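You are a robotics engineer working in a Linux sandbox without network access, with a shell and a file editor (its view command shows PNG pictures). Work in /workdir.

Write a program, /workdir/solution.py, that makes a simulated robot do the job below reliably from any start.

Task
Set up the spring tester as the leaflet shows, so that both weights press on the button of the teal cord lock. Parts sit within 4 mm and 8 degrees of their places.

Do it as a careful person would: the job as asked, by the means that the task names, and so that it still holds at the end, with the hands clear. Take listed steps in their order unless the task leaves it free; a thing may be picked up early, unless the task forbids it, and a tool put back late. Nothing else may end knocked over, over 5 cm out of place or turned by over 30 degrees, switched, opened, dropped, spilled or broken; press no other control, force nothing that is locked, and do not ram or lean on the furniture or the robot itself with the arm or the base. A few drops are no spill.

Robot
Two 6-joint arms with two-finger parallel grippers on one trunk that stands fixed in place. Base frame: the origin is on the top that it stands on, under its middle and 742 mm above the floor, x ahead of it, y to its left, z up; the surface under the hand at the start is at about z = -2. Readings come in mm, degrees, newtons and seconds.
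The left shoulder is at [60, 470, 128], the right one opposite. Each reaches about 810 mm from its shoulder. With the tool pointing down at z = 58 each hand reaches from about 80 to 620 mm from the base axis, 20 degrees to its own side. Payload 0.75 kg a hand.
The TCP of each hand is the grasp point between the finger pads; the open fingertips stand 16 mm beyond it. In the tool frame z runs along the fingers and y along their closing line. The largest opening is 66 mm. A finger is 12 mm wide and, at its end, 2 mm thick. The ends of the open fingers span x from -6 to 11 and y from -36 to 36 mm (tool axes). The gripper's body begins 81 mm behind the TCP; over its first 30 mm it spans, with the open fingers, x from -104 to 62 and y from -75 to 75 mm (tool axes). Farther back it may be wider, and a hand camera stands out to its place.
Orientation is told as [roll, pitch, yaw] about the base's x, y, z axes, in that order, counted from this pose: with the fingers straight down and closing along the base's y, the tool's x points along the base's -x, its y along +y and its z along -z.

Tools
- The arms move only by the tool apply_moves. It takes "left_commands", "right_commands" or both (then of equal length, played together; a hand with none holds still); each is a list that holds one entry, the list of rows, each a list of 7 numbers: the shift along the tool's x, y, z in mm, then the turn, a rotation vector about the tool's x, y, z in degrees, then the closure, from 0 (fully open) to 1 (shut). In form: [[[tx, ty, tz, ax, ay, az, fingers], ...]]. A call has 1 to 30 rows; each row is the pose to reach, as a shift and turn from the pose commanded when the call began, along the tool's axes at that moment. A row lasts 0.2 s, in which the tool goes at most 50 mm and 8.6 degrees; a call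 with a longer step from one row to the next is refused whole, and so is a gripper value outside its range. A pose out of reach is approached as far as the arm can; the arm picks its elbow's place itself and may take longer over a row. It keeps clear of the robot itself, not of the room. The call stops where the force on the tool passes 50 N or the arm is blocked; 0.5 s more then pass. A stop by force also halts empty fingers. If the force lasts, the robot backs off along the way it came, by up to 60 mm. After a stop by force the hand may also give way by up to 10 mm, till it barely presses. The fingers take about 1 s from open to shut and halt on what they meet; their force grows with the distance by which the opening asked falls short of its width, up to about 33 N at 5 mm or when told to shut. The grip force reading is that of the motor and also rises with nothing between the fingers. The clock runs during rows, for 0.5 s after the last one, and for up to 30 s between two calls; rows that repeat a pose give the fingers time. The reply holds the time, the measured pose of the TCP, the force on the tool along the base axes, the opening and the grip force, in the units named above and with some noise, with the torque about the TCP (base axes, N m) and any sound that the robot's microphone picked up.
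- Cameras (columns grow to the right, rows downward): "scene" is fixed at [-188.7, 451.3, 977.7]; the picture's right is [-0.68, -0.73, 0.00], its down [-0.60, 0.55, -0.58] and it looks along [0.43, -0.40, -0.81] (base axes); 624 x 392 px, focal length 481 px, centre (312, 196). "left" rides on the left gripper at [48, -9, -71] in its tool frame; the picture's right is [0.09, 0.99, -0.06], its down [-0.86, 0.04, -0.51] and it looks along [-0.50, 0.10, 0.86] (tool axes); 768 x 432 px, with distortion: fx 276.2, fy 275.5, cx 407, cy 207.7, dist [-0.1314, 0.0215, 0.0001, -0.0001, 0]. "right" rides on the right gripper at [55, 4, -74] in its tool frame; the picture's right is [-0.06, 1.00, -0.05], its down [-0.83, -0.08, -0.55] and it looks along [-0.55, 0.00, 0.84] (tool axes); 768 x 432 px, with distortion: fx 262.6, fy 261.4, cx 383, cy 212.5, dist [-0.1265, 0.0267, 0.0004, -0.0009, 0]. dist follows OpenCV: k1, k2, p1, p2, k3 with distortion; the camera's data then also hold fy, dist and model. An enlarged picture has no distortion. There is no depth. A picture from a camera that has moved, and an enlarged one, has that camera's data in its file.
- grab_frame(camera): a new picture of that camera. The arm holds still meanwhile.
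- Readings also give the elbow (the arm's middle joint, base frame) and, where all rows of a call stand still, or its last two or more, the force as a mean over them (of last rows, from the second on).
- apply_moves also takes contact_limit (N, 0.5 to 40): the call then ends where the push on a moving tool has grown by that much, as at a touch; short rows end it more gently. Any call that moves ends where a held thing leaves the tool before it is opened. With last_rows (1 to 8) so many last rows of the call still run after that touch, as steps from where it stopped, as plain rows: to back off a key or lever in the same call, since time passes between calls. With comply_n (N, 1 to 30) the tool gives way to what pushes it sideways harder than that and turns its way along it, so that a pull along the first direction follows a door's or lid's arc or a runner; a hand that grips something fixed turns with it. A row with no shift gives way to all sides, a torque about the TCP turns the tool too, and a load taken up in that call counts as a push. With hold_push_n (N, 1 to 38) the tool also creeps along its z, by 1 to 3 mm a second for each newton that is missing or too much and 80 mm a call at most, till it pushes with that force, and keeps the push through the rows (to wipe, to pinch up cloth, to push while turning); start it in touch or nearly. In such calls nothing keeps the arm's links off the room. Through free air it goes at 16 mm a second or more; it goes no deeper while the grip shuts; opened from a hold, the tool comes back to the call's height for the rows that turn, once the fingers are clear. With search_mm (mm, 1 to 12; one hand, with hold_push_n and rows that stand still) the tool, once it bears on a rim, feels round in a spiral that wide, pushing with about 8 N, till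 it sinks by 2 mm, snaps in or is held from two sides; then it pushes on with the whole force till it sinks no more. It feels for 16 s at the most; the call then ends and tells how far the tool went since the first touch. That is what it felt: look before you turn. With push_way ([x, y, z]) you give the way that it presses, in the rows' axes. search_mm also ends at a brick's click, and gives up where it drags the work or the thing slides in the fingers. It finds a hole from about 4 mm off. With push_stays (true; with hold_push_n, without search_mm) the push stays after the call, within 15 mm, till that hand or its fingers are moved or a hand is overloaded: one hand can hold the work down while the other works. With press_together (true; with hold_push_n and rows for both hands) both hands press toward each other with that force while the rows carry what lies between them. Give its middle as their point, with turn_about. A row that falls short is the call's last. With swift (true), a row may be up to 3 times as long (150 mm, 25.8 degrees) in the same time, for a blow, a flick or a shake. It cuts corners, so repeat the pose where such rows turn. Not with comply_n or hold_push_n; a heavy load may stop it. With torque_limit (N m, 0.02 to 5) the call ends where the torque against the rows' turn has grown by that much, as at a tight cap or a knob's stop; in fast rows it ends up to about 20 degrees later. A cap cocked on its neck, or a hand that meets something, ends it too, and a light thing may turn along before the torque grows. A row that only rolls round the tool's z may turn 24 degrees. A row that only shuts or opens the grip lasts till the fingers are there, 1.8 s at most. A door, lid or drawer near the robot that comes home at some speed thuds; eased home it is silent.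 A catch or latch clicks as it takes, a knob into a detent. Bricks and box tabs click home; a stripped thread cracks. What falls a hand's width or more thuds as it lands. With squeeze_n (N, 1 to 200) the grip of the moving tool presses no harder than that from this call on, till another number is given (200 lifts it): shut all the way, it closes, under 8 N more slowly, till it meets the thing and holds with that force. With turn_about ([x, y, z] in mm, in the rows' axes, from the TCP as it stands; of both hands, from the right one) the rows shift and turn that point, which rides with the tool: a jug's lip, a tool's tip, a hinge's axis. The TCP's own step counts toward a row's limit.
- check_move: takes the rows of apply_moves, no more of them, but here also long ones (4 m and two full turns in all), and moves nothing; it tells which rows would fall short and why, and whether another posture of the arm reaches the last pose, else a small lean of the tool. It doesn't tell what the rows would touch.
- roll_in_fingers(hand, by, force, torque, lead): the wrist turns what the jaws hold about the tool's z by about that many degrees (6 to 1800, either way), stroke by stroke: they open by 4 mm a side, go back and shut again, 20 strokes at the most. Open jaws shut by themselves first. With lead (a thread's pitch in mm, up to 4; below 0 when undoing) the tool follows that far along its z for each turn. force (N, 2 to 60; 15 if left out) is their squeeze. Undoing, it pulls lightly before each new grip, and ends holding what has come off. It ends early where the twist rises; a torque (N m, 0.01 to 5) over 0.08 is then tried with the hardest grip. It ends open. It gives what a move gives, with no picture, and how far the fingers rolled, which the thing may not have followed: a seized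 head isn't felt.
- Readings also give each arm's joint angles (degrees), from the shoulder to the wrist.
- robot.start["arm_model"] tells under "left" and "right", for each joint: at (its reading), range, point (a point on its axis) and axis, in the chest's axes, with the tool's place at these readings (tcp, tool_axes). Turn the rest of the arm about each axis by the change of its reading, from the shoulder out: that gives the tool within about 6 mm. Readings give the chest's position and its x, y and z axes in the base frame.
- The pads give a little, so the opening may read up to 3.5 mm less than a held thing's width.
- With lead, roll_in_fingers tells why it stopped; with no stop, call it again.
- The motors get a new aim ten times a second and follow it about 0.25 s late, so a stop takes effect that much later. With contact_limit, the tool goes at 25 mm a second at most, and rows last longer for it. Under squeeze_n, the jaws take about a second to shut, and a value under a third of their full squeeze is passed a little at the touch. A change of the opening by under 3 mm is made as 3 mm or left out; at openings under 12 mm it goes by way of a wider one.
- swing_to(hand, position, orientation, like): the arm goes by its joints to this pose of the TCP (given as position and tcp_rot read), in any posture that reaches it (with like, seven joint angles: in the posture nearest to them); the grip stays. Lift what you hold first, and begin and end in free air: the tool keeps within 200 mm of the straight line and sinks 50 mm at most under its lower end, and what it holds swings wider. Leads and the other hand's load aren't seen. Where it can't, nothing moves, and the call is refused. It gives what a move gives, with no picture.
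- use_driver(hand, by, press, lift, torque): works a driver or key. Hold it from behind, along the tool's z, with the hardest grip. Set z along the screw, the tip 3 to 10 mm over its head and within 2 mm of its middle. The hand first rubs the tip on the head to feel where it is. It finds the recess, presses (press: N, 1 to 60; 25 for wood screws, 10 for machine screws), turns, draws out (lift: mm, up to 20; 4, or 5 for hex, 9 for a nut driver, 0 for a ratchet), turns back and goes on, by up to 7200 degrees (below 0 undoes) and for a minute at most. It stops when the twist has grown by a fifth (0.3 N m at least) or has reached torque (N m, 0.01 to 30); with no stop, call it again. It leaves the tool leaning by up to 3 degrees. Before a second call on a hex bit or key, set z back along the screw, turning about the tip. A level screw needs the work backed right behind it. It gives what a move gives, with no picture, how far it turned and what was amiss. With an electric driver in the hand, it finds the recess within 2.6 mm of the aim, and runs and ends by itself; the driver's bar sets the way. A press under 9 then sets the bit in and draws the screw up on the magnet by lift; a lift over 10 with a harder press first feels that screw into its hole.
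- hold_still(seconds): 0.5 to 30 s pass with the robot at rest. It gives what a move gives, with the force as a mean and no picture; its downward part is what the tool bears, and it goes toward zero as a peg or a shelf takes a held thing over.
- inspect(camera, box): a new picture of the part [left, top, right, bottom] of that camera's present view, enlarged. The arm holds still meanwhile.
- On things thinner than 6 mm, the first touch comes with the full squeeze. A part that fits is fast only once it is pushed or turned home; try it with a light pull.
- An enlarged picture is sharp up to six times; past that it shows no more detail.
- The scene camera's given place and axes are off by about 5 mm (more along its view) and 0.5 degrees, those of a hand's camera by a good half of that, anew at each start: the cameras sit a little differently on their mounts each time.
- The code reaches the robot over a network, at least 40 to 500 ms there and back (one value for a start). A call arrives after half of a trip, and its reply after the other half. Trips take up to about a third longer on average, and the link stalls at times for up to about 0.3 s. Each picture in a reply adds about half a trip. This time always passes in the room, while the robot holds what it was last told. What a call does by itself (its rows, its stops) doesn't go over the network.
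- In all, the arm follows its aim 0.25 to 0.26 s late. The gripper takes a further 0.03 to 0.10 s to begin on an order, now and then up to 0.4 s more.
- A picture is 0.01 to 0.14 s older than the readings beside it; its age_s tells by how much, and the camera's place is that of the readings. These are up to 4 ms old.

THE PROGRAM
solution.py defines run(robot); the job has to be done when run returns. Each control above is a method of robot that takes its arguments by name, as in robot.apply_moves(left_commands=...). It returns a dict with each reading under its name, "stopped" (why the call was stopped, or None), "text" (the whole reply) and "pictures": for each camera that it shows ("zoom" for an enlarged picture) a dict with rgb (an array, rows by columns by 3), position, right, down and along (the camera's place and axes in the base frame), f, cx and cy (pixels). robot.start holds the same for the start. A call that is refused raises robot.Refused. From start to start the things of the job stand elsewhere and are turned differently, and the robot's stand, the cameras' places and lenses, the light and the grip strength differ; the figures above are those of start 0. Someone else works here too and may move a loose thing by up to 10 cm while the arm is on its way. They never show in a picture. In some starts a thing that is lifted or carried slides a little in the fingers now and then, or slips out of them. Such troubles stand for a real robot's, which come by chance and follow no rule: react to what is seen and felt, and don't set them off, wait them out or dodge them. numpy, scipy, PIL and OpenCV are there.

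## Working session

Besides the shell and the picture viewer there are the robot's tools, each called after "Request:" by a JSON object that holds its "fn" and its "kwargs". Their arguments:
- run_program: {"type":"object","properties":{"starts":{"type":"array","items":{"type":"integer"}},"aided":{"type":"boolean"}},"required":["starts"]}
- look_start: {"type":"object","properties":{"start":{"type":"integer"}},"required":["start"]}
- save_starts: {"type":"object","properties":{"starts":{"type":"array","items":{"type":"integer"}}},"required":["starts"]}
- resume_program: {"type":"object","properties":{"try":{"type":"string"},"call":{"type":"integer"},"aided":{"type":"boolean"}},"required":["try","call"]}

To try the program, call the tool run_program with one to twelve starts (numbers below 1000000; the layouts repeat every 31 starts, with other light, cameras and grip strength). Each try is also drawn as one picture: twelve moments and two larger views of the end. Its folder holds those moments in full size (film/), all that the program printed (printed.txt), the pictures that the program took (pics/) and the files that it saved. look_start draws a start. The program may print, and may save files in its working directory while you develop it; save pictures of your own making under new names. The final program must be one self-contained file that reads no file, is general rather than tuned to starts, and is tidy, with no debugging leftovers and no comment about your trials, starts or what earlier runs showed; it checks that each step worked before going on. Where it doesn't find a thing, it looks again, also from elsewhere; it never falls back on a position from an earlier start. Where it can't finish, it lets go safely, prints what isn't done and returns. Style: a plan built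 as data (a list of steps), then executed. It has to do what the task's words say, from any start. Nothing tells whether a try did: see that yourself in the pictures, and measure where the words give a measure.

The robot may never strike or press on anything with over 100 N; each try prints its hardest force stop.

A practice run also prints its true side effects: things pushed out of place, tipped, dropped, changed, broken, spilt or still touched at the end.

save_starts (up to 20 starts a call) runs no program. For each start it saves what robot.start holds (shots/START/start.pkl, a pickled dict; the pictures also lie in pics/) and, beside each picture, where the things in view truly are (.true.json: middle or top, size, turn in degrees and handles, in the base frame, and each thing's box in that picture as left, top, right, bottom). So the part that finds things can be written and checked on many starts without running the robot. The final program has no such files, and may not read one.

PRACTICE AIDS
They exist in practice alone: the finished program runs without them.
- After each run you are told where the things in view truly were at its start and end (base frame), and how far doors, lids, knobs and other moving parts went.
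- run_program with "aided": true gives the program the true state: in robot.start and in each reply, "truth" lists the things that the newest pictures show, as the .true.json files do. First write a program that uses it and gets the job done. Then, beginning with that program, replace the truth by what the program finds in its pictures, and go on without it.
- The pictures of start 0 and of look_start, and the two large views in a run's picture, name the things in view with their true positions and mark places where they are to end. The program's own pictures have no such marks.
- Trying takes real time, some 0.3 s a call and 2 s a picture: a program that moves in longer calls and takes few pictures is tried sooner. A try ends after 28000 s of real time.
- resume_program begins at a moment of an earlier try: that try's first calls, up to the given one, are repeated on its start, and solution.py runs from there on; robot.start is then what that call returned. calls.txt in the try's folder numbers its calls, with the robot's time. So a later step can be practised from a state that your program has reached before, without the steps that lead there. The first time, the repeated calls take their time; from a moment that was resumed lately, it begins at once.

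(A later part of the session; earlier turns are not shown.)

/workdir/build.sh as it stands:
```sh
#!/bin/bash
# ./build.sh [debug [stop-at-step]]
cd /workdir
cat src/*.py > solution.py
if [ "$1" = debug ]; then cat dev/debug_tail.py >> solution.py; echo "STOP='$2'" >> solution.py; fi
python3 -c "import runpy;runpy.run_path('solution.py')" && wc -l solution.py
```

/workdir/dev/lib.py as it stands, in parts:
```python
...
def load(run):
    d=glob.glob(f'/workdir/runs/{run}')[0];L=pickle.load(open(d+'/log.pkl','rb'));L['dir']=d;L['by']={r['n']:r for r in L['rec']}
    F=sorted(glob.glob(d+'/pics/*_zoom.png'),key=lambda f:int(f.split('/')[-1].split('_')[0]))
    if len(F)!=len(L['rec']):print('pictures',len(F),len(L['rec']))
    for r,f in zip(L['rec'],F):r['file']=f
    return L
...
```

```bash
cd /workdir && ./build.sh; cp solution.py dev/solution_v4.py; grep -c TROUBLE runs/052_*/debug.txt; grep -n -B9 -A14 "TROUBLE" runs/052_start2048/debug.txt | cut -c1-190
```

```text
1492 solution.py
runs/052_start2046/debug.txt:0
runs/052_start2047/debug.txt:0
runs/052_start2048/debug.txt:1
runs/052_start2049/debug.txt:0
runs/052_start2050/debug.txt:0
runs/052_start2051/debug.txt:4
runs/052_start2052/debug.txt:0
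runs/052_start2053/debug.txt:0
runs/052_start2054/debug.txt:0
runs/052_start2055/debug.txt:0
runs/052_start2069/debug.txt:0
runs/052_start2091/debug.txt:2
121-STEP cord lock into the nest, button up call 194 t 399.4 cpu 97
122-  plan cord lock right 9.5 lean -30.0 [  64.  -61.  108.  -56.   23. -127.] (array([366.  , 150.  ,  -2.93]), array([0., 0., 1.])) 21.5 s
123-  go 196 left [320. 423. 330.] [-11. -93.  75.   1. 108.  -6.] off [-1.4  0.5  0.7]
124-  go 199 right [314. -94.  40.] [  64.  -64.  106.  -47.   26. -136.] off [ 0.  -0.7 -1.2]
125-   sight 201 cord lock True 0.46 [ 0.26  1.28 -3.11 -0.1   0.07 -0.54] at [324.9 -82.    2.7] z[-0.59 -0.81 -0.01]
126-  plan cord lock right 8.2 lean -30.0 [  65.  -60.  107.  -55.   24. -127.] (array([366.  , 150.  ,  -2.93]), array([0., 0., 1.])) 21.6 s
127-   settle 2 [-0.16  0.05 -0.07] [-0.05 -0.15 -0.1 ]
128-   line 204 [-0.53 -0.71  2.35] [-2.1, -3.2, 0.4]
129-   settle 6 [0.45 0.99 2.52] [ 0.38 -0.11  0.03]
130:  TROUBLE 215 the cord lock can't be made out in the fingers
131-   sync 219 right [ 0.07 -0.56 -0.79] 0.9000000000000341
132-  go 219 right [365. 136.  49.] [ 56. -30.  58.  71.  31. -88.] off [-1.4 -2.3 -6.9]
133-   grip 221 4 0.75 [ 0.27 -0.02 -0.17  0.04 -0.75 -0.07] 9.6 at [364.8 146.9  27.5] z[-0.    0.01  1.  ]
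134-   line 222 [ 0.65  0.08 -4.73] [5.5, 7.8, -3.0]
135-   line 223 [ 0.76 -1.02 -2.43] [0.7, 1.3, -0.5]
136-   line 224 [ 0.37 -1.34 -3.84] [-0.6, -2.0, -0.4]
137-   line 225 [ 0.81 -1.27 -2.97] [-2.3, -2.2, 0.3]
138-   line 226 [ 0.61 -0.4  -1.17] [1.5, 1.4, -0.3]
139-   line 227 [0.88 0.04 1.3 ] [3.3, 5.5, -0.5]
140-   line 228 [0.93 0.28 4.15] [-1.5, -0.7, 2.0]
141-   line 229 [0.85 1.5  6.21] [-2.7, -1.3, 2.2]
142-  plan cord lock left 0.9 lean 7.0 [-47. -56.  90.   2.  49.   2.] None 1.0 s
143-  go 233 right [ 320. -423.  330.] [ 11. -93.  75.  -3. 109.  13.] off [ 0.4 -0.6 -2.5]
144-  go 235 left [368. 151.  58.] [-47. -60.  88.   2.  54.   2.] off [0.7 0.8 0.5]
```

View /workdir/runs/052_start2051/film.png

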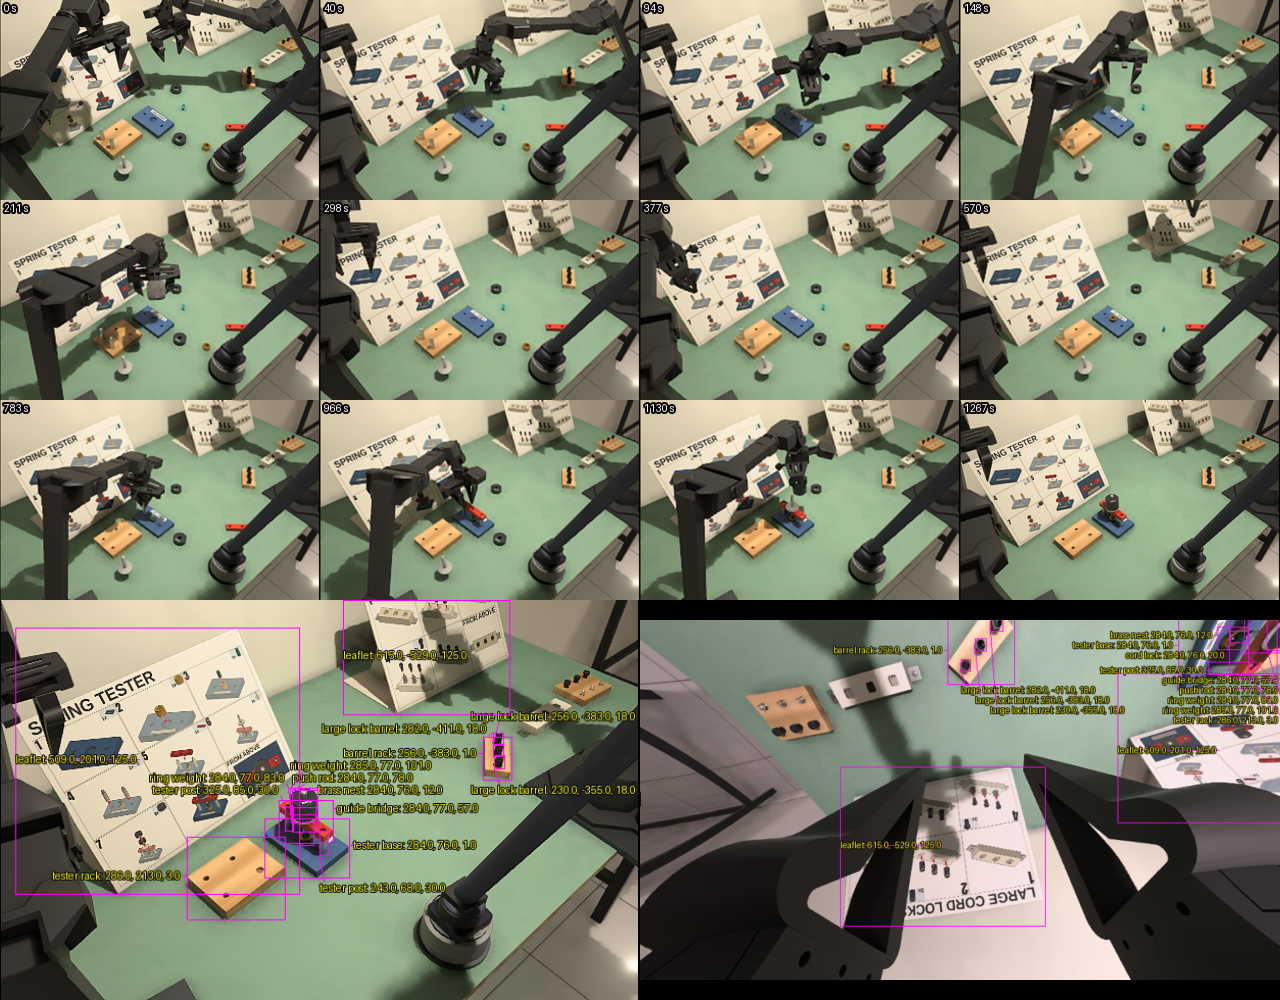

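```bash
cd /workdir && grep -n -B7 -A6 "can't be made" runs/052_start2051/debug.txt | cut -c1-190; cat dev/showfit.py; python3 dev/showfit.py 052_start2048 201 215 221; cp v/a.png v/b.png
```

```text
112-  go 189 left [320. 423. 330.] [-12. -93.  75.   4. 109. -12.] off [ 0.4 -0.4  0.1]
113-  go 191 right [289. -72.  31.] [ 48. -52.  84.  37.  58.  77.] off [1.  0.4 0.5]
114-   sight 193 cord lock True 0.42 [-1.43  1.77  1.84  0.12  0.11  0.36] at [276.7 -59.   -5.4] z[ 0.69 -0.72 -0.01]
115-  plan cord lock right 6.8 lean -30.0 [ 48. -49.  85.  39.  55.  74.] (array([150.  , -48.  ,  -9.56]), array([0., 0., 1.])) 23.7 s
116-   settle 1 [0.26 0.2  0.22] [ 0.2  -0.05  0.14]
117-   line 195 [ 0.51 -0.23  0.52] [4.6, 2.4, 1.2]
118-   settle 0 [ 0.51 -0.23  0.52] [-0.05 -0.16  0.26]
119:  TROUBLE 200 the cord lock can't be made out in the fingers
120-  go 203 right [162. -48.  44.] [  57.  -36.   68.   48.   96. -133.] off [-0.5 -1.1 -0. ]
121-   grip 205 4 0.52 [ 0.37 -0.42 -0.47  0.02 -0.65 -0.03] 10.0 at [150.  -48.7  28.3] z[ 0.01 -0.    1.  ]
122-   line 206 [0.4  0.07 0.01] [-1.0, -1.0, -0.5]
123-   line 207 [ 0.26  0.36 -0.27] [0.1, 0.8, -1.1]
124-   line 208 [-0.27 -0.45  0.57] [-3.5, -5.1, 0.1]
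125-   line 209 [0.22 0.54 0.27] [0.6, 0.5, 0.1]
exec(open('/workdir/dev/lib.py').read())
L=load(sys.argv[1]);ims=[]
for n in map(int,sys.argv[2:]):
    v,r=view_of(L,n);im=(255*(v.image/255)**.7).astype('u1')
    if r['fits']:
        f=max(r['fits'],key=lambda f:f['score'])
        p,_,share=v.outline(kind_of(f).shape,f['pose'],blockers_of(f));print(n,f['kind'],'score %.2f share %.2f'%(f['score'],share),len(p))
        for u in v.project(carry(f['pose'],p)):cv2.circle(im,tuple(np.round(u).astype(int).tolist()),1,(255,0,255),-1)
    cv2.putText(im,str(n),(5,25),0,.8,(255,255,0),2);ims.append(im)
sv('v/a.png',ims,3 if len(ims)>4 else 2,.6)
201 cord lock score 0.46 share 0.89 459
215 cord lock score 0.39 share 0.79 352
221 cord lock score 0.75 share 0.79 404
```

View /workdir/v/b.png

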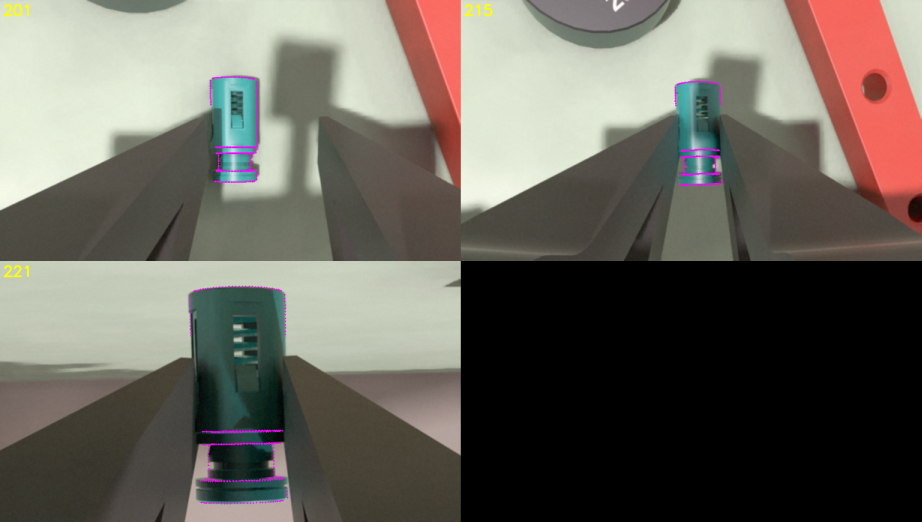

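Request:
{"fn": "run_program", "kwargs": {"starts": [2056,2057,2058,2059,2061,2062,2063,2064,2065,2066,2067,2068]}}

```text
start 2056: the program ran to its end; ended at 966 s after 544 calls; force stops 0; side effects: none; picture: runs/053_start2056/film.png
truly, at the start (base frame, mm): tester base middle [310.0, 131.0, 6.0], turned -113.0 degrees; brass nest middle [129.0, 80.0, 5.0], turned -144.0 degrees; cord lock middle [411.0, 33.0, 2.0], turned 45.0 degrees; tester post middle [175.0, 297.0, 39.0], turned 25.0 degrees; tester post middle [210.0, 334.0, 39.0], turned 78.0 degrees; guide bridge middle [309.0, -41.0, 4.0], turned 76.0 degrees; push rod middle [233.0, -72.0, 42.0], turned -47.0 degrees; ring weight middle [403.0, -110.0, 6.0], turned -79.0 degrees; ring weight middle [47.0, -108.0, 6.0], turned 32.0 degrees; teal lock button middle [403.0, 25.0, 2.0], slid to -0.0 (shut 0.0, open 4.0); tester rack middle [223.0, 287.0, 8.0], turned -43.0 degrees; leaflet middle [589.0, 133.0, 129.0], turned -93.0 degrees; large lock barrel middle [175.0, -377.0, 22.0], turned -9.0 degrees; large lock barrel middle [206.0, -398.0, 22.0], turned -69.0 degrees; barrel rack middle [206.0, -398.0, 6.0], turned -34.0 degrees; large lock barrel middle [238.0, -419.0, 22.0], turned -24.0 degrees
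truly, at the end (base frame, mm): tester base middle [310.0, 131.0, 6.0], turned -113.0 degrees; brass nest middle [310.0, 131.0, 17.0], turned -104.0 degrees; cord lock middle [310.0, 131.0, 24.0], turned 53.0 degrees; tester post middle [293.0, 92.0, 35.0], turned 136.0 degrees; tester post middle [326.0, 170.0, 35.0], turned 144.0 degrees; guide bridge middle [310.0, 132.0, 62.0], turned 67.0 degrees; push rod middle [309.0, 133.0, 83.0], turned -23.0 degrees; ring weight middle [310.0, 134.0, 106.0], turned -43.0 degrees; ring weight middle [310.0, 133.0, 88.0], turned 70.0 degrees; large lock barrel middle [238.0, -419.0, 22.0], turned -24.0 degrees; large lock barrel middle [206.0, -398.0, 22.0], turned -69.0 degrees; large lock barrel middle [175.0, -377.0, 22.0], turned -9.0 degrees; barrel rack middle [206.0, -398.0, 6.0], turned -34.0 degrees; leaflet middle [505.0, -569.0, 129.0], turned -45.0 degrees; tester rack middle [223.0, 288.0, 8.0], turned -43.0 degrees; teal lock button middle [310.0, 131.0, 34.0], slid to 1.2 (shut 0.0, open 4.0)
truly, parts that move: teal lock button slides from 0 (shut) to 4 (open) mm: -0 at the start, -0 to 1.2 on the way, 1.2 at the end
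The spring tester is set up.

start 2057: the program ran to its end; ended at 1022 s after 562 calls; force stops 0; side effects: none; picture: runs/053_start2057/film.png
truly, at the start (base frame, mm): tester base middle [261.0, -78.0, 7.0], turned 70.0 degrees; brass nest middle [124.0, -80.0, 6.0], turned -99.0 degrees; cord lock middle [319.0, -101.0, 4.0], turned -170.0 degrees; tester post middle [321.0, 200.0, 40.0], turned -147.0 degrees; tester post middle [370.0, 192.0, 40.0], turned 98.0 degrees; guide bridge middle [279.0, -243.0, 5.0], turned -159.0 degrees; push rod middle [212.0, 175.0, 44.0], turned -166.0 degrees; ring weight middle [62.0, -263.0, 8.0], turned -146.0 degrees; ring weight middle [168.0, -219.0, 8.0], turned 101.0 degrees; teal lock button middle [330.0, -99.0, 4.0], slid to -0.0 (shut 0.0, open 4.0); tester rack middle [338.0, 155.0, 9.0], turned -100.0 degrees; leaflet middle [560.0, -102.0, 131.0], turned -98.0 degrees; large lock barrel middle [259.0, -438.0, 24.0], turned -73.0 degrees; large lock barrel middle [254.0, -476.0, 24.0], turned -133.0 degrees; barrel rack middle [254.0, -476.0, 7.0], turned -98.0 degrees; large lock barrel middle [249.0, -513.0, 24.0], turned -88.0 degrees
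truly, at the end (base frame, mm): tester base middle [261.0, -78.0, 7.0], turned 70.0 degrees; brass nest middle [261.0, -78.0, 18.0], turned -84.0 degrees; cord lock middle [262.0, -78.0, 26.0], turned 42.0 degrees; tester post middle [275.0, -38.0, 36.0], turned -170.0 degrees; tester post middle [247.0, -117.0, 36.0], turned 75.0 degrees; guide bridge middle [261.0, -78.0, 63.0], turned -110.0 degrees; push rod middle [260.0, -78.0, 85.0], turned -169.0 degrees; ring weight middle [259.0, -78.0, 108.0], turned -169.0 degrees; ring weight middle [260.0, -78.0, 89.0], turned 97.0 degrees; large lock barrel middle [259.0, -438.0, 24.0], turned -73.0 degrees; large lock barrel middle [254.0, -476.0, 24.0], turned -133.0 degrees; large lock barrel middle [249.0, -513.0, 24.0], turned -88.0 degrees; barrel rack middle [254.0, -476.0, 7.0], turned -98.0 degrees; leaflet middle [473.0, -726.0, 131.0], turned -113.0 degrees; tester rack middle [338.0, 154.0, 9.0], turned -101.0 degrees
truly, parts that move: teal lock button slides from 0 (shut) to 4 (open) mm: -0 at the start, -0 to 1.2 on the way, 1.2 at the end
nest into the base's pocket: the right arm stopped: stopped in row 8 (right hand): the held thing left the tool; the commanded pose is now the measured one
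bridge onto the posts: the right arm stopped: stopped in row 5 (right hand): the held thing left the tool; the commanded pose is now the measured one
The spring tester is set up.

start 2058: the program ran to its end; ended at 856 s after 492 calls; force stops 0; side effects: none; picture: runs/053_start2058/film.png
truly, at the start (base frame, mm): tester base middle [258.0, 35.0, 1.0], turned 80.0 degrees; brass nest middle [66.0, -221.0, 0.0], turned 26.0 degrees; cord lock middle [262.0, -120.0, -3.0], turned 176.0 degrees; tester post middle [290.0, 274.0, 34.0], turned 64.0 degrees; tester post middle [338.0, 259.0, 34.0], turned 105.0 degrees; guide bridge middle [298.0, -134.0, -1.0], turned 55.0 degrees; push rod middle [61.0, 207.0, 37.0], turned 70.0 degrees; ring weight middle [81.0, 130.0, 1.0], turned -50.0 degrees; ring weight middle [358.0, 34.0, 1.0], turned -14.0 degrees; teal lock button middle [273.0, -121.0, -3.0], slid to -0.0 (shut 0.0, open 4.0); leaflet middle [539.0, 18.0, 124.0], turned -83.0 degrees; tester rack middle [302.0, 226.0, 3.0], turned -107.0 degrees; large lock barrel middle [297.0, -348.0, 17.0], turned -49.0 degrees; large lock barrel middle [307.0, -385.0, 17.0], turned -109.0 degrees; barrel rack middle [307.0, -385.0, 1.0], turned -74.0 degrees; large lock barrel middle [317.0, -421.0, 17.0], turned -64.0 degrees
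truly, at the end (base frame, mm): tester base middle [258.0, 35.0, 1.0], turned 80.0 degrees; brass nest middle [258.0, 35.0, 12.0], turned 1.0 degrees; cord lock middle [258.0, 35.0, 19.0], turned 36.0 degrees; tester post middle [265.0, 77.0, 30.0], turned 41.0 degrees; tester post middle [251.0, -6.0, 30.0], turned 68.0 degrees; guide bridge middle [258.0, 36.0, 57.0], turned 80.0 degrees; push rod middle [257.0, 37.0, 78.0], turned 91.0 degrees; ring weight middle [257.0, 38.0, 101.0], turned -27.0 degrees; ring weight middle [257.0, 36.0, 83.0], turned -28.0 degrees; large lock barrel middle [317.0, -421.0, 17.0], turned -64.0 degrees; large lock barrel middle [307.0, -385.0, 17.0], turned -109.0 degrees; large lock barrel middle [297.0, -348.0, 17.0], turned -49.0 degrees; barrel rack middle [307.0, -385.0, 1.0], turned -74.0 degrees; leaflet middle [563.0, -546.0, 124.0], turned -122.0 degrees; tester rack middle [301.0, 227.0, 3.0], turned -107.0 degrees
truly, parts that move: teal lock button slides from 0 (shut) to 4 (open) mm: -0 at the start, -0 to 1.3 on the way, 1.3 at the end
The spring tester is set up.

start 2059: the program ran to its end; ended at 1062 s after 569 calls; force stops 0; side effects: none; picture: runs/053_start2059/film.png
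truly, at the start (base frame, mm): tester base middle [288.0, 24.0, 5.0], turned -160.0 degrees; brass nest middle [99.0, -74.0, 4.0], turned -86.0 degrees; cord lock middle [114.0, 66.0, 1.0], turned 24.0 degrees; tester post middle [233.0, 191.0, 38.0], turned 89.0 degrees; tester post middle [280.0, 208.0, 38.0], turned 178.0 degrees; guide bridge middle [233.0, -125.0, 3.0], turned -162.0 degrees; push rod middle [221.0, 296.0, 41.0], turned -147.0 degrees; ring weight middle [77.0, -259.0, 5.0], turned 179.0 degrees; ring weight middle [336.0, -215.0, 5.0], turned 92.0 degrees; leaflet middle [502.0, 91.0, 128.0], turned -78.0 degrees; tester rack middle [272.0, 160.0, 7.0], turned -70.0 degrees; large lock barrel middle [246.0, -404.0, 21.0], turned -20.0 degrees; large lock barrel middle [273.0, -430.0, 21.0], turned -80.0 degrees
truly, at the end (base frame, mm): tester base middle [288.0, 24.0, 5.0], turned -160.0 degrees; brass nest middle [287.0, 24.0, 16.0], turned -149.0 degrees; cord lock middle [287.0, 24.0, 23.0], turned -54.0 degrees; tester post middle [248.0, 10.0, 34.0], turned 74.0 degrees; tester post middle [327.0, 39.0, 34.0], turned 161.0 degrees; guide bridge middle [287.0, 25.0, 61.0], turned -160.0 degrees; push rod middle [288.0, 25.0, 82.0], turned 125.0 degrees; ring weight middle [288.0, 25.0, 105.0], turned -60.0 degrees; ring weight middle [288.0, 26.0, 87.0], turned 111.0 degrees; large lock barrel middle [299.0, -457.0, 21.0], turned -35.0 degrees; large lock barrel middle [273.0, -430.0, 21.0], turned -80.0 degrees; large lock barrel middle [246.0, -404.0, 21.0], turned -20.0 degrees; barrel rack middle [273.0, -430.0, 5.0], turned -45.0 degrees; leaflet middle [531.0, -606.0, 128.0], turned -109.0 degrees; tester rack middle [272.0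, 160.0, 7.0], turned -69.0 degrees
truly, parts that move: teal lock button slides from 0 (shut) to 4 (open) mm: -0 at the start, -0 to 1.3 on the way, 1.3 at the end
nest into the base's pocket: the left arm stopped: stopped in row 8 (left hand): the held thing left the tool; the commanded pose is now the measured one
The spring tester is set up.

start 2061: the program ran to its end; ended at 1056 s after 534 calls; force stops 0; side effects: none; picture: runs/053_start2061/film.png
truly, at the start (base frame, mm): tester base middle [248.0, -41.0, 4.0], turned -13.0 degrees; brass nest middle [404.0, -42.0, 3.0], turned -7.0 degrees; cord lock middle [195.0, 252.0, 0.0], turned -51.0 degrees; tester post middle [301.0, 150.0, 37.0], turned -56.0 degrees; tester post middle [350.0, 138.0, 37.0], turned 105.0 degrees; guide bridge middle [191.0, -181.0, 2.0], turned -20.0 degrees; push rod middle [406.0, 66.0, 40.0], turned -11.0 degrees; ring weight middle [319.0, -227.0, 4.0], turned -95.0 degrees; ring weight middle [360.0, -154.0, 4.0], turned -53.0 degrees; tester rack middle [315.0, 103.0, 6.0], turned -104.0 degrees; teal lock button middle [188.0, 261.0, 0.0], slid to -0.0 (shut 0.0, open 4.0); leaflet middle [609.0, 54.0, 127.0], turned -91.0 degrees; large lock barrel middle [243.0, -395.0, 20.0], turned -94.0 degrees; large lock barrel middle [224.0, -428.0, 20.0], turned -154.0 degrees; barrel rack middle [224.0, -428.0, 4.0], turned -119.0 degrees
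truly, at the end (base frame, mm): tester base middle [248.0, -41.0, 4.0], turned -13.0 degrees; brass nest middle [248.0, -41.0, 15.0], turned -4.0 degrees; cord lock middle [248.0, -41.0, 22.0], turned 5.0 degrees; tester post middle [289.0, -50.0, 33.0], turned -67.0 degrees; tester post middle [207.0, -31.0, 33.0], turned 75.0 degrees; guide bridge middle [249.0, -40.0, 60.0], turned -13.0 degrees; push rod middle [249.0, -40.0, 81.0], turned -40.0 degrees; ring weight middle [250.0, -40.0, 104.0], turned -76.0 degrees; ring weight middle [249.0, -41.0, 85.0], turned -36.0 degrees; large lock barrel middle [243.0, -395.0, 20.0], turned -94.0 degrees; large lock barrel middle [224.0, -428.0, 20.0], turned -154.0 degrees; large lock barrel middle [206.0, -461.0, 20.0], turned -109.0 degrees; barrel rack middle [224.0, -428.0, 4.0], turned -119.0 degrees; leaflet middle [525.0, -680.0, 127.0], turned -93.0 degrees
truly, parts that move: teal lock button slides from 0 (shut) to 4 (open) mm: -0 at the start, -0 to 1.3 on the way, 1.3 at the end
The spring tester is set up.

start 2062: the program ran to its end; ended at 1009 s after 528 calls; force stops 0; side effects: none; picture: runs/053_start2062/film.png
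truly, at the start (base frame, mm): tester base middle [183.0, 64.0, 2.0], turned -108.0 degrees; brass nest middle [288.0, 95.0, 1.0], turned 124.0 degrees; cord lock middle [215.0, -42.0, -1.0], turned -118.0 degrees; tester post middle [45.0, 274.0, 35.0], turned 90.0 degrees; tester post middle [91.0, 295.0, 35.0], turned -20.0 degrees; guide bridge middle [288.0, -121.0, 0.0], turned -66.0 degrees; push rod middle [297.0, 331.0, 39.0], turned 161.0 degrees; ring weight middle [320.0, 59.0, 2.0], turned -152.0 degrees; ring weight middle [174.0, -286.0, 2.0], turned -59.0 degrees; teal lock button middle [220.0, -32.0, -1.0], slid to -0.0 (shut 0.0, open 4.0); leaflet middle [496.0, 13.0, 126.0], turned -83.0 degrees; tester rack middle [86.0, 246.0, 4.0], turned -65.0 degrees
truly, at the end (base frame, mm): tester base middle [183.0, 64.0, 2.0], turned -108.0 degrees; brass nest middle [183.0, 64.0, 13.0], turned 120.0 degrees; cord lock middle [183.0, 65.0, 21.0], turned 105.0 degrees; tester post middle [196.0, 104.0, 31.0], turned 108.0 degrees; tester post middle [170.0, 25.0, 31.0], turned 102.0 degrees; guide bridge middle [183.0, 65.0, 58.0], turned -108.0 degrees; push rod middle [183.0, 65.0, 80.0], turned 113.0 degrees; ring weight middle [182.0, 66.0, 84.0], turned -156.0 degrees; ring weight middle [182.0, 67.0, 102.0], turned 102.0 degrees; large lock barrel middle [305.0, -439.0, 19.0], turned -95.0 degrees; large lock barrel middle [286.0, -406.0, 19.0], turned -35.0 degrees; large lock barrel middle [325.0, -472.0, 19.0], turned -50.0 degrees; barrel rack middle [305.0, -439.0, 2.0], turned -60.0 degrees; leaflet middle [552.0, -504.0, 126.0], turned -88.0 degrees; tester rack middle [86.0, 246.0, 4.0], turned -65.0 degrees
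truly, parts that move: teal lock button slides from 0 (shut) to 4 (open) mm: -0 at the start, -0 to 1.2 on the way, 1.2 at the end
The spring tester is set up.

start 2063: the program ran to its end; ended at 901 s after 485 calls; force stops 0; side effects: none; picture: runs/053_start2063/film.png
truly, at the start (base frame, mm): tester base middle [198.0, -39.0, 3.0], turned 130.0 degrees; brass nest middle [303.0, 31.0, 2.0], turned -12.0 degrees; cord lock middle [415.0, 22.0, -1.0], turned -109.0 degrees; tester post middle [251.0, 181.0, 36.0], turned -6.0 degrees; tester post middle [300.0, 170.0, 36.0], turned -61.0 degrees; guide bridge middle [236.0, -430.0, 1.0], turned 10.0 degrees; push rod middle [229.0, 251.0, 40.0], turned -96.0 degrees; ring weight middle [298.0, -265.0, 3.0], turned -107.0 degrees; ring weight middle [251.0, -196.0, 3.0], turned 63.0 degrees; tester rack middle [267.0, 134.0, 5.0], turned -102.0 degrees; teal lock button middle [419.0, 32.0, -1.0], slid to -0.0 (shut 0.0, open 4.0); leaflet middle [558.0, -166.0, 127.0], turned -97.0 degrees
truly, at the end (base frame, mm): tester base middle [198.0, -39.0, 3.0], turned 130.0 degrees; brass nest middle [198.0, -39.0, 14.0], turned -3.0 degrees; cord lock middle [198.0, -39.0, 22.0], turned 83.0 degrees; tester post middle [170.0, -7.0, 32.0], turned -27.0 degrees; tester post middle [225.0, -71.0, 32.0], turned -83.0 degrees; guide bridge middle [197.0, -38.0, 59.0], turned 130.0 degrees; push rod middle [197.0, -38.0, 80.0], turned -127.0 degrees; ring weight middle [196.0, -38.0, 85.0], turned -66.0 degrees; ring weight middle [196.0, -37.0, 103.0], turned 87.0 degrees; large lock barrel middle [191.0, -520.0, 20.0], turned -108.0 degrees; large lock barrel middle [165.0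, -548.0, 20.0], turned -168.0 degrees; barrel rack middle [165.0, -548.0, 3.0], turned -133.0 degrees; large lock barrel middle [139.0, -576.0, 20.0], turned -123.0 degrees; leaflet middle [394.0, -727.0, 127.0], turned -79.0 degrees; leaflet middle [558.0, -166.0, 127.0], turned -97.0 degrees; tester rack middle [267.0, 135.0, 5.0], turned -102.0 degrees
truly, parts that move: teal lock button slides from 0 (shut) to 4 (open) mm: -0 at the start, -0 to 1.3 on the way, 1.3 at the end
The spring tester is set up.

start 2064: the program ran to its end; ended at 1088 s after 529 calls; force stops 0; side effects: none; picture: runs/053_start2064/film.png
truly, at the start (base frame, mm): tester base middle [293.0, 40.0, 8.0], turned 49.0 degrees; brass nest middle [166.0, 59.0, 7.0], turned -74.0 degrees; tester post middle [331.0, 298.0, 41.0], turned -170.0 degrees; tester post middle [380.0, 307.0, 41.0], turned 126.0 degrees; guide bridge middle [378.0, -165.0, 6.0], turned 42.0 degrees; push rod middle [346.0, 402.0, 44.0], turned -46.0 degrees; ring weight middle [238.0, -151.0, 8.0], turned -28.0 degrees; ring weight middle [173.0, -226.0, 8.0], turned 101.0 degrees; leaflet middle [478.0, -592.0, 131.0], turned -81.0 degrees; large lock barrel middle [195.0, -367.0, 24.0], turned -110.0 degrees; large lock barrel middle [214.0, -334.0, 24.0], turned -155.0 degrees; large lock barrel middle [232.0, -301.0, 24.0], turned -95.0 degrees; barrel rack middle [214.0, -334.0, 8.0], turned -120.0 degrees; tester rack middle [363.0, 261.0, 10.0], turned -80.0 degrees; leaflet middle [579.0, 119.0, 131.0], turned -102.0 degrees
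truly, at the end (base frame, mm): tester base middle [293.0, 40.0, 8.0], turned 49.0 degrees; brass nest middle [293.0, 40.0, 19.0], turned -85.0 degrees; cord lock middle [293.0, 40.0, 26.0], turned -160.0 degrees; tester post middle [321.0, 72.0, 37.0], turned 170.0 degrees; tester post middle [266.0, 8.0, 37.0], turned 91.0 degrees; guide bridge middle [294.0, 40.0, 64.0], turned 49.0 degrees; push rod middle [294.0, 40.0, 85.0], turned -98.0 degrees; ring weight middle [294.0, 39.0, 90.0], turned -23.0 degrees; ring weight middle [295.0, 40.0, 108.0], turned 120.0 degrees; large lock barrel middle [195.0, -367.0, 24.0], turned -110.0 degrees; large lock barrel middle [214.0, -334.0, 24.0], turned -155.0 degrees; large lock barrel middle [232.0, -301.0, 24.0], turned -95.0 degrees; leaflet middle [478.0, -592.0, 131.0], turned -81.0 degrees; barrel rack middle [214.0, -334.0, 8.0], turned -120.0 degrees; tester rack middle [363.0, 261.0, 10.0], turned -80.0 degrees
truly, parts that move: teal lock button slides from 0 (shut) to 4 (open) mm: -0 at the start, -0 to 1.3 on the way, 1.3 at the end
The spring tester is set up.

start 2065: the program ran to its end; ended at 1226 s after 631 calls; force stops 0; side effects: none; picture: runs/053_start2065/film.png
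truly, at the start (base frame, mm): tester base middle [281.0, -10.0, 0.0], turned -117.0 degrees; brass nest middle [263.0, -108.0, -1.0], turned 171.0 degrees; cord lock middle [377.0, 76.0, -3.0], turned 130.0 degrees; tester post middle [245.0, 252.0, 33.0], turned 78.0 degrees; tester post middle [284.0, 283.0, 33.0], turned 103.0 degrees; guide bridge middle [388.0, -147.0, -2.0], turned 159.0 degrees; push rod middle [165.0, -16.0, 37.0], turned -37.0 degrees; ring weight middle [310.0, -263.0, 0.0], turned 17.0 degrees; ring weight middle [401.0, -35.0, 0.0], turned -98.0 degrees; teal lock button middle [385.0, 67.0, -3.0], slid to -0.0 (shut 0.0, open 4.0); leaflet middle [586.0, -62.0, 124.0], turned -82.0 degrees; tester rack middle [291.0, 235.0, 2.0], turned -51.0 degrees; large lock barrel middle [335.0, -444.0, 17.0], turned -90.0 degrees
truly, at the end (base frame, mm): tester base middle [281.0, -10.0, 0.0], turned -117.0 degrees; brass nest middle [281.0, -10.0, 11.0], turned -66.0 degrees; cord lock middle [281.0, -10.0, 19.0], turned 138.0 degrees; tester post middle [261.0, -47.0, 29.0], turned 57.0 degrees; tester post middle [300.0, 27.0, 29.0], turned 83.0 degrees; guide bridge middle [280.0, -10.0, 56.0], turned -117.0 degrees; push rod middle [280.0, -9.0, 78.0], turned -49.0 degrees; ring weight middle [280.0, -9.0, 101.0], turned 35.0 degrees; ring weight middle [280.0, -9.0, 82.0], turned -80.0 degrees; large lock barrel middle [335.0, -444.0, 17.0], turned -90.0 degrees; large lock barrel middle [319.0, -478.0, 17.0], turned -150.0 degrees; large lock barrel middle [303.0, -513.0, 17.0], turned -105.0 degrees; barrel rack middle [319.0, -478.0, 0.0], turned -115.0 degrees; tester rack middle [291.0, 235.0, 2.0], turned -50.0 degrees; leaflet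 middle [585.0, -589.0, 124.0], turned -65.0 degrees
truly, parts that move: teal lock button slides from 0 (shut) to 4 (open) mm: -0 at the start, -0 to 1.2 on the way, 1.2 at the end
nest into the base's pocket: the right arm stopped: stopped in row 8 (right hand): the held thing left the tool; the commanded pose is now the measured one
The spring tester is set up.

start 2066: the program ran to its end; ended at 1156 s after 579 calls; force stops 0; side effects: none; picture: runs/053_start2066/film.png
truly, at the start (base frame, mm): tester base middle [310.0, 103.0, -1.0], turned -109.0 degrees; brass nest middle [149.0, 172.0, -2.0], turned 118.0 degrees; cord lock middle [417.0, -24.0, -4.0], turned -132.0 degrees; tester post middle [303.0, 355.0, 32.0], turned 173.0 degrees; tester post middle [353.0, 359.0, 32.0], turned 116.0 degrees; guide bridge middle [470.0, 221.0, -3.0], turned -78.0 degrees; push rod middle [359.0, 4.0, 36.0], turned 180.0 degrees; ring weight middle [119.0, 69.0, -1.0], turned -34.0 degrees; ring weight middle [306.0, -54.0, -1.0], turned -1.0 degrees; teal lock button middle [424.0, -15.0, -4.0], slid to -0.0 (shut 0.0, open 4.0); leaflet middle [606.0, -32.0, 123.0], turned -91.0 degrees; tester rack middle [331.0, 315.0, 1.0], turned -85.0 degrees; large lock barrel middle [183.0, -365.0, 16.0], turned -65.0 degrees; large lock barrel middle [216.0, -383.0, 16.0], turned -20.0 degrees; large lock barrel middle [150.0, -346.0, 16.0], turned -5.0 degrees; barrel rack middle [183.0, -365.0, -1.0], turned -30.0 degrees
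truly, at the end (base frame, mm): tester base middle [310.0, 103.0, -1.0], turned -109.0 degrees; brass nest middle [310.0, 102.0, 10.0], turned 129.0 degrees; cord lock middle [310.0, 103.0, 18.0], turned -44.0 degrees; tester post middle [296.0, 63.0, 28.0], turned 131.0 degrees; tester post middle [324.0, 142.0, 28.0], turned 93.0 degrees; guide bridge middle [310.0, 102.0, 55.0], turned 71.0 degrees; push rod middle [310.0, 103.0, 77.0], turned 178.0 degrees; ring weight middle [310.0, 103.0, 81.0], turned -17.0 degrees; ring weight middle [310.0, 104.0, 99.0], turned 10.0 degrees; large lock barrel middle [216.0, -383.0, 16.0], turned -20.0 degrees; large lock barrel middle [183.0, -365.0, 16.0], turned -65.0 degrees; tester rack middle [331.0, 315.0, 1.0], turned -85.0 degrees; barrel rack middle [183.0, -365.0, -1.0], turned -30.0 degrees; large lock barrel middle [150.0, -346.0, 16.0], turned -5.0 degrees; leaflet middle [540.0, -610.0, 123.0], turned -86.0 degrees; teal lock button middle [310.0, 103.0, 28.0], slid to 1.3 (shut 0.0, open 4.0)
truly, parts that move: teal lock button slides from 0 (shut) to 4 (open) mm: -0 at the start, -0 to 1.3 on the way, 1.3 at the end
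bridge onto the posts: the left arm stopped: stopped in row 6 (left hand): the held thing left the tool; the commanded pose is now the measured one
The spring tester is set up.

start 2067: the program ran to its end; ended at 1013 s after 503 calls; force stops 0; side effects: none; picture: runs/053_start2067/film.png
truly, at the start (base frame, mm): tester base middle [369.0, 209.0, 2.0], turned -100.0 degrees; brass nest middle [203.0, 122.0, 1.0], turned 169.0 degrees; cord lock middle [214.0, 60.0, -1.0], turned 76.0 degrees; tester post middle [329.0, 414.0, 35.0], turned 38.0 degrees; tester post middle [369.0, 443.0, 35.0], turned -156.0 degrees; guide bridge middle [143.0, -3.0, 0.0], turned 172.0 degrees; push rod middle [335.0, 68.0, 39.0], turned -57.0 degrees; ring weight middle [266.0, 156.0, 2.0], turned 43.0 degrees; ring weight middle [282.0, -20.0, 2.0], turned 66.0 degrees; leaflet middle [455.0, -506.0, 126.0], turned -117.0 degrees; tester rack middle [374.0, 395.0, 4.0], turned -54.0 degrees; barrel rack middle [141.0, -277.0, 2.0], turned -103.0 degrees; large lock barrel middle [149.0, -240.0, 19.0], turned -78.0 degrees; leaflet middle [575.0, 92.0, 126.0], turned -99.0 degrees
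truly, at the end (base frame, mm): tester base middle [369.0, 209.0, 2.0], turned -100.0 degrees; brass nest middle [369.0, 209.0, 13.0], turned -173.0 degrees; cord lock middle [369.0, 209.0, 21.0], turned 81.0 degrees; tester post middle [376.0, 250.0, 31.0], turned 22.0 degrees; tester post middle [362.0, 168.0, 31.0], turned -157.0 degrees; guide bridge middle [369.0, 209.0, 58.0], turned 80.0 degrees; push rod middle [369.0, 210.0, 80.0], turned -36.0 degrees; ring weight middle [368.0, 210.0, 102.0], turned 63.0 degrees; ring weight middle [368.0, 210.0, 84.0], turned 101.0 degrees; leaflet middle [455.0, -506.0, 126.0], turned -117.0 degrees; tester rack middle [374.0, 395.0, 4.0], turned -54.0 degrees; teal lock button middle [369.0, 209.0, 31.0], slid to 1.2 (shut 0.0, open 4.0); large lock barrel middle [149.0, -240.0, 19.0], turned -78.0 degrees; barrel rack middle [141.0, -277.0, 2.0], turned -103.0 degrees; button rack middle [159.0, -624.0, 2.0], turned -102.0 degrees
truly, parts that move: teal lock button slides from 0 (shut) to 4 (open) mm: -0 at the start, -0 to 1.2 on the way, 1.2 at the end
The spring tester is set up.

start 2068: the program ran to its end; ended at 1022 s after 538 calls; force stops 0; side effects: none; picture: runs/053_start2068/film.png
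truly, at the start (base frame, mm): tester base middle [199.0, -43.0, 8.0], turned 0.0 degrees; brass nest middle [263.0, -231.0, 7.0], turned -77.0 degrees; cord lock middle [177.0, -126.0, 4.0], turned -38.0 degrees; tester post middle [281.0, 139.0, 41.0], turned 11.0 degrees; tester post middle [330.0, 147.0, 41.0], turned -19.0 degrees; guide bridge middle [293.0, -82.0, 6.0], turned 89.0 degrees; push rod middle [265.0, 293.0, 44.0], turned -9.0 degrees; ring weight middle [345.0, -220.0, 8.0], turned 21.0 degrees; ring weight middle [240.0, -166.0, 8.0], turned -167.0 degrees; tester rack middle [312.0, 101.0, 10.0], turned -81.0 degrees; leaflet middle [516.0, -76.0, 131.0], turned -86.0 degrees; large lock barrel middle [209.0, -455.0, 24.0], turned -75.0 degrees; large lock barrel middle [202.0, -492.0, 24.0], turned -135.0 degrees; barrel rack middle [202.0, -492.0, 8.0], turned -100.0 degrees
truly, at the end (base frame, mm): tester base middle [199.0, -43.0, 8.0], turned 0.0 degrees; brass nest middle [199.0, -42.0, 19.0], turned -57.0 degrees; cord lock middle [199.0, -42.0, 26.0], turned -134.0 degrees; tester post middle [241.0, -42.0, 37.0], turned 1.0 degrees; tester post middle [157.0, -43.0, 37.0], turned -41.0 degrees; guide bridge middle [199.0, -43.0, 64.0], turned 1.0 degrees; push rod middle [198.0, -43.0, 85.0], turned -41.0 degrees; ring weight middle [197.0, -44.0, 108.0], turned 51.0 degrees; ring weight middle [197.0, -43.0, 90.0], turned -151.0 degrees; large lock barrel middle [209.0, -455.0, 24.0], turned -75.0 degrees; large lock barrel middle [202.0, -492.0, 24.0], turned -135.0 degrees; barrel rack middle [202.0, -492.0, 8.0], turned -100.0 degrees; leaflet middle [562.0, -628.0, 131.0], turned -96.0 degrees
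truly, parts that move: teal lock button slides from 0 (shut) to 4 (open) mm: -0 at the start, -0 to 1.2 on the way, 1.2 at the end
The spring tester is set up.
```

View /workdir/runs/053_start2057/film.png

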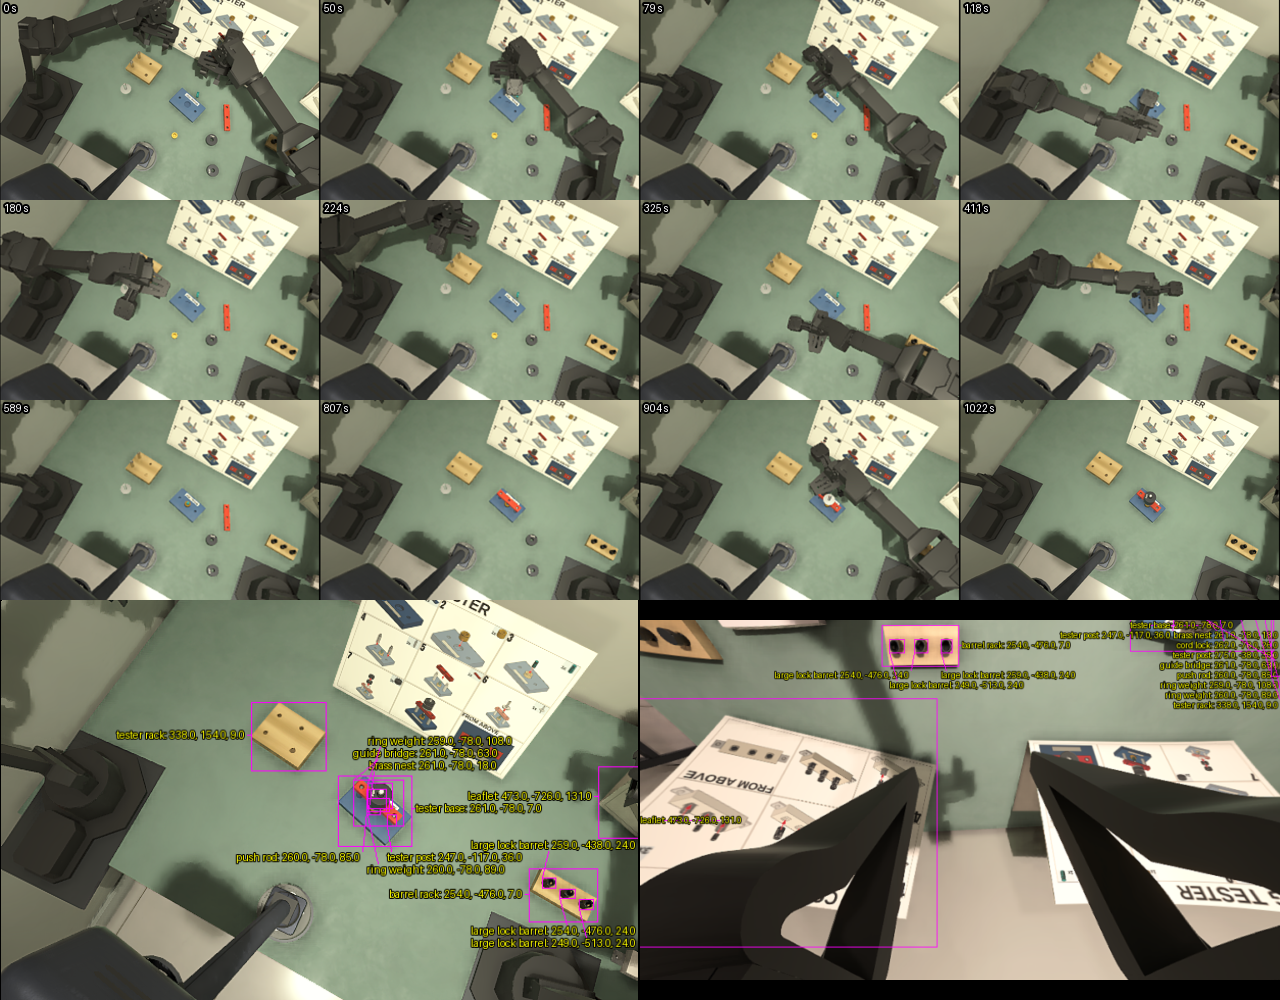

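View /workdir/runs/053_start2065/film.png

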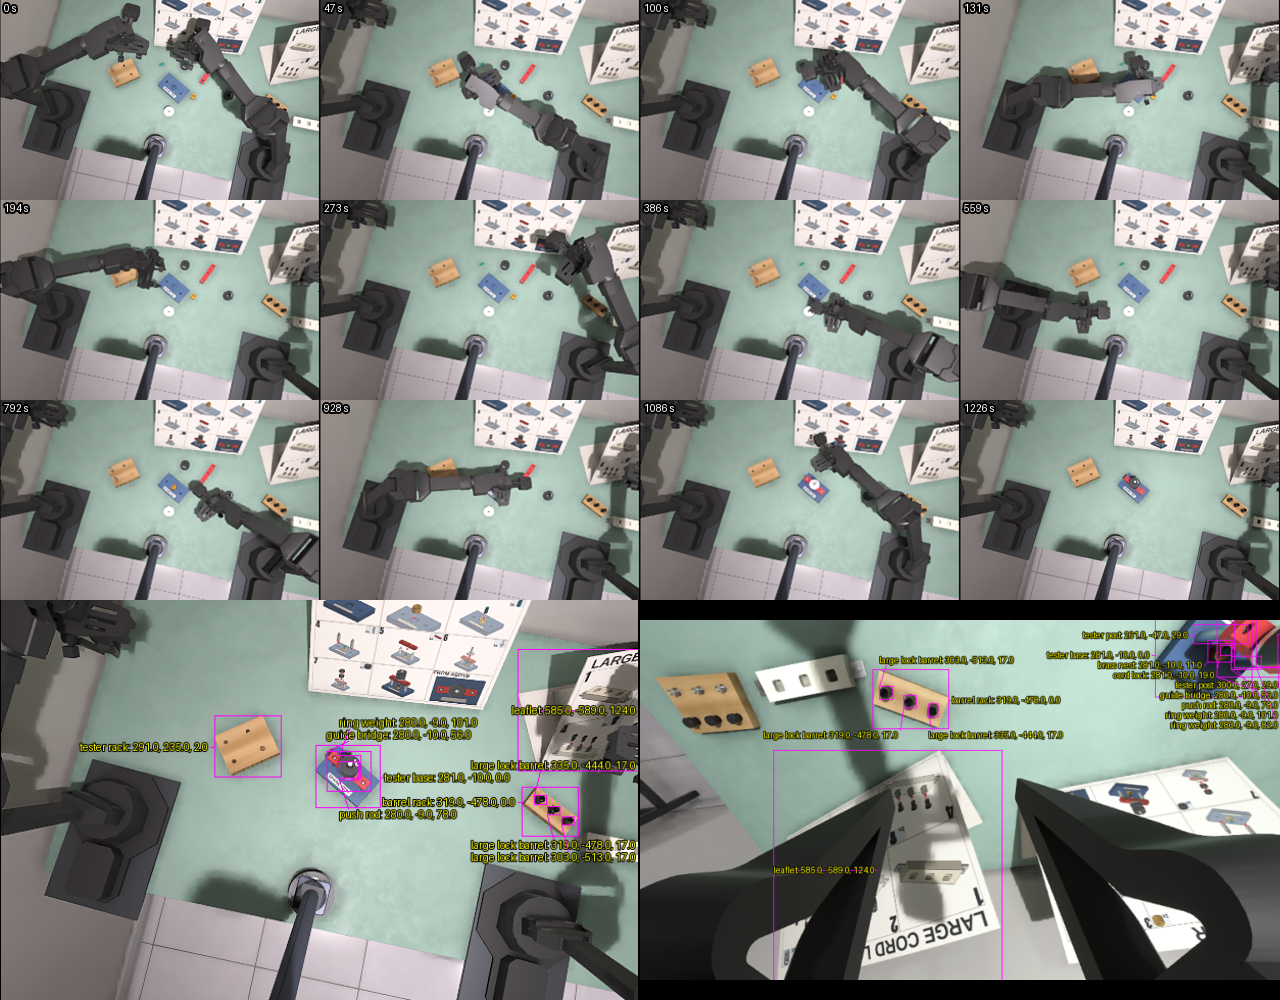

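```bash
cd /workdir; md5sum solution.py dev/solution_v4.py; ls runs/053_start2057 runs/053_start2057/film; ls shots | wc -l; ls shots/1000 shots/1000/pics; python3 - <<'E'
import json,glob
for f in glob.glob('/workdir/shots/1000/pics/*scene*.true.json'):
    d=json.load(open(f));d=d if isinstance(d,list) else d.get('things',d)
    print([x for x in d if 'leaflet' in str(x)])
E
```

```text
6f0bcb12fa89f5f58677ce875c90b09c  solution.py
6f0bcb12fa89f5f58677ce875c90b09c  dev/solution_v4.py
runs/053_start2057:
calls.txt
film
film.png
pics
printed.txt
solution.py

runs/053_start2057/film:
00_0s.png
01_50s.png
02_79s.png
03_118s.png
04_180s.png
05_224s.png
06_325s.png
07_411s.png
08_589s.png
09_807s.png
10_904s.png
11_1022s.png
157
shots/1000:
pics
start.pkl

shots/1000/pics:
000_left.json
000_left.png
000_left.true.json
000_right.json
000_right.png
000_right.true.json
000_scene.json
000_scene.png
000_scene.true.json
[{'name': 'leaflet', 'centre': [614.0, -492.0, 128.0], 'size': [420.0, 193.0, 265.0], 'yaw': -98.0, 'tilt': 0, 'foot_top_z': [-4.0, 261.0], 'box': [321, 0, 479, 111]}, {'name': 'leaflet', 'centre': [477.0, 259.0, 128.0], 'size': [420.0, 193.0, 265.0], 'yaw': -71.0, 'tilt': 0, 'foot_top_z': [-4.0, 261.0], 'box': [30, 51, 281, 298]}]
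```

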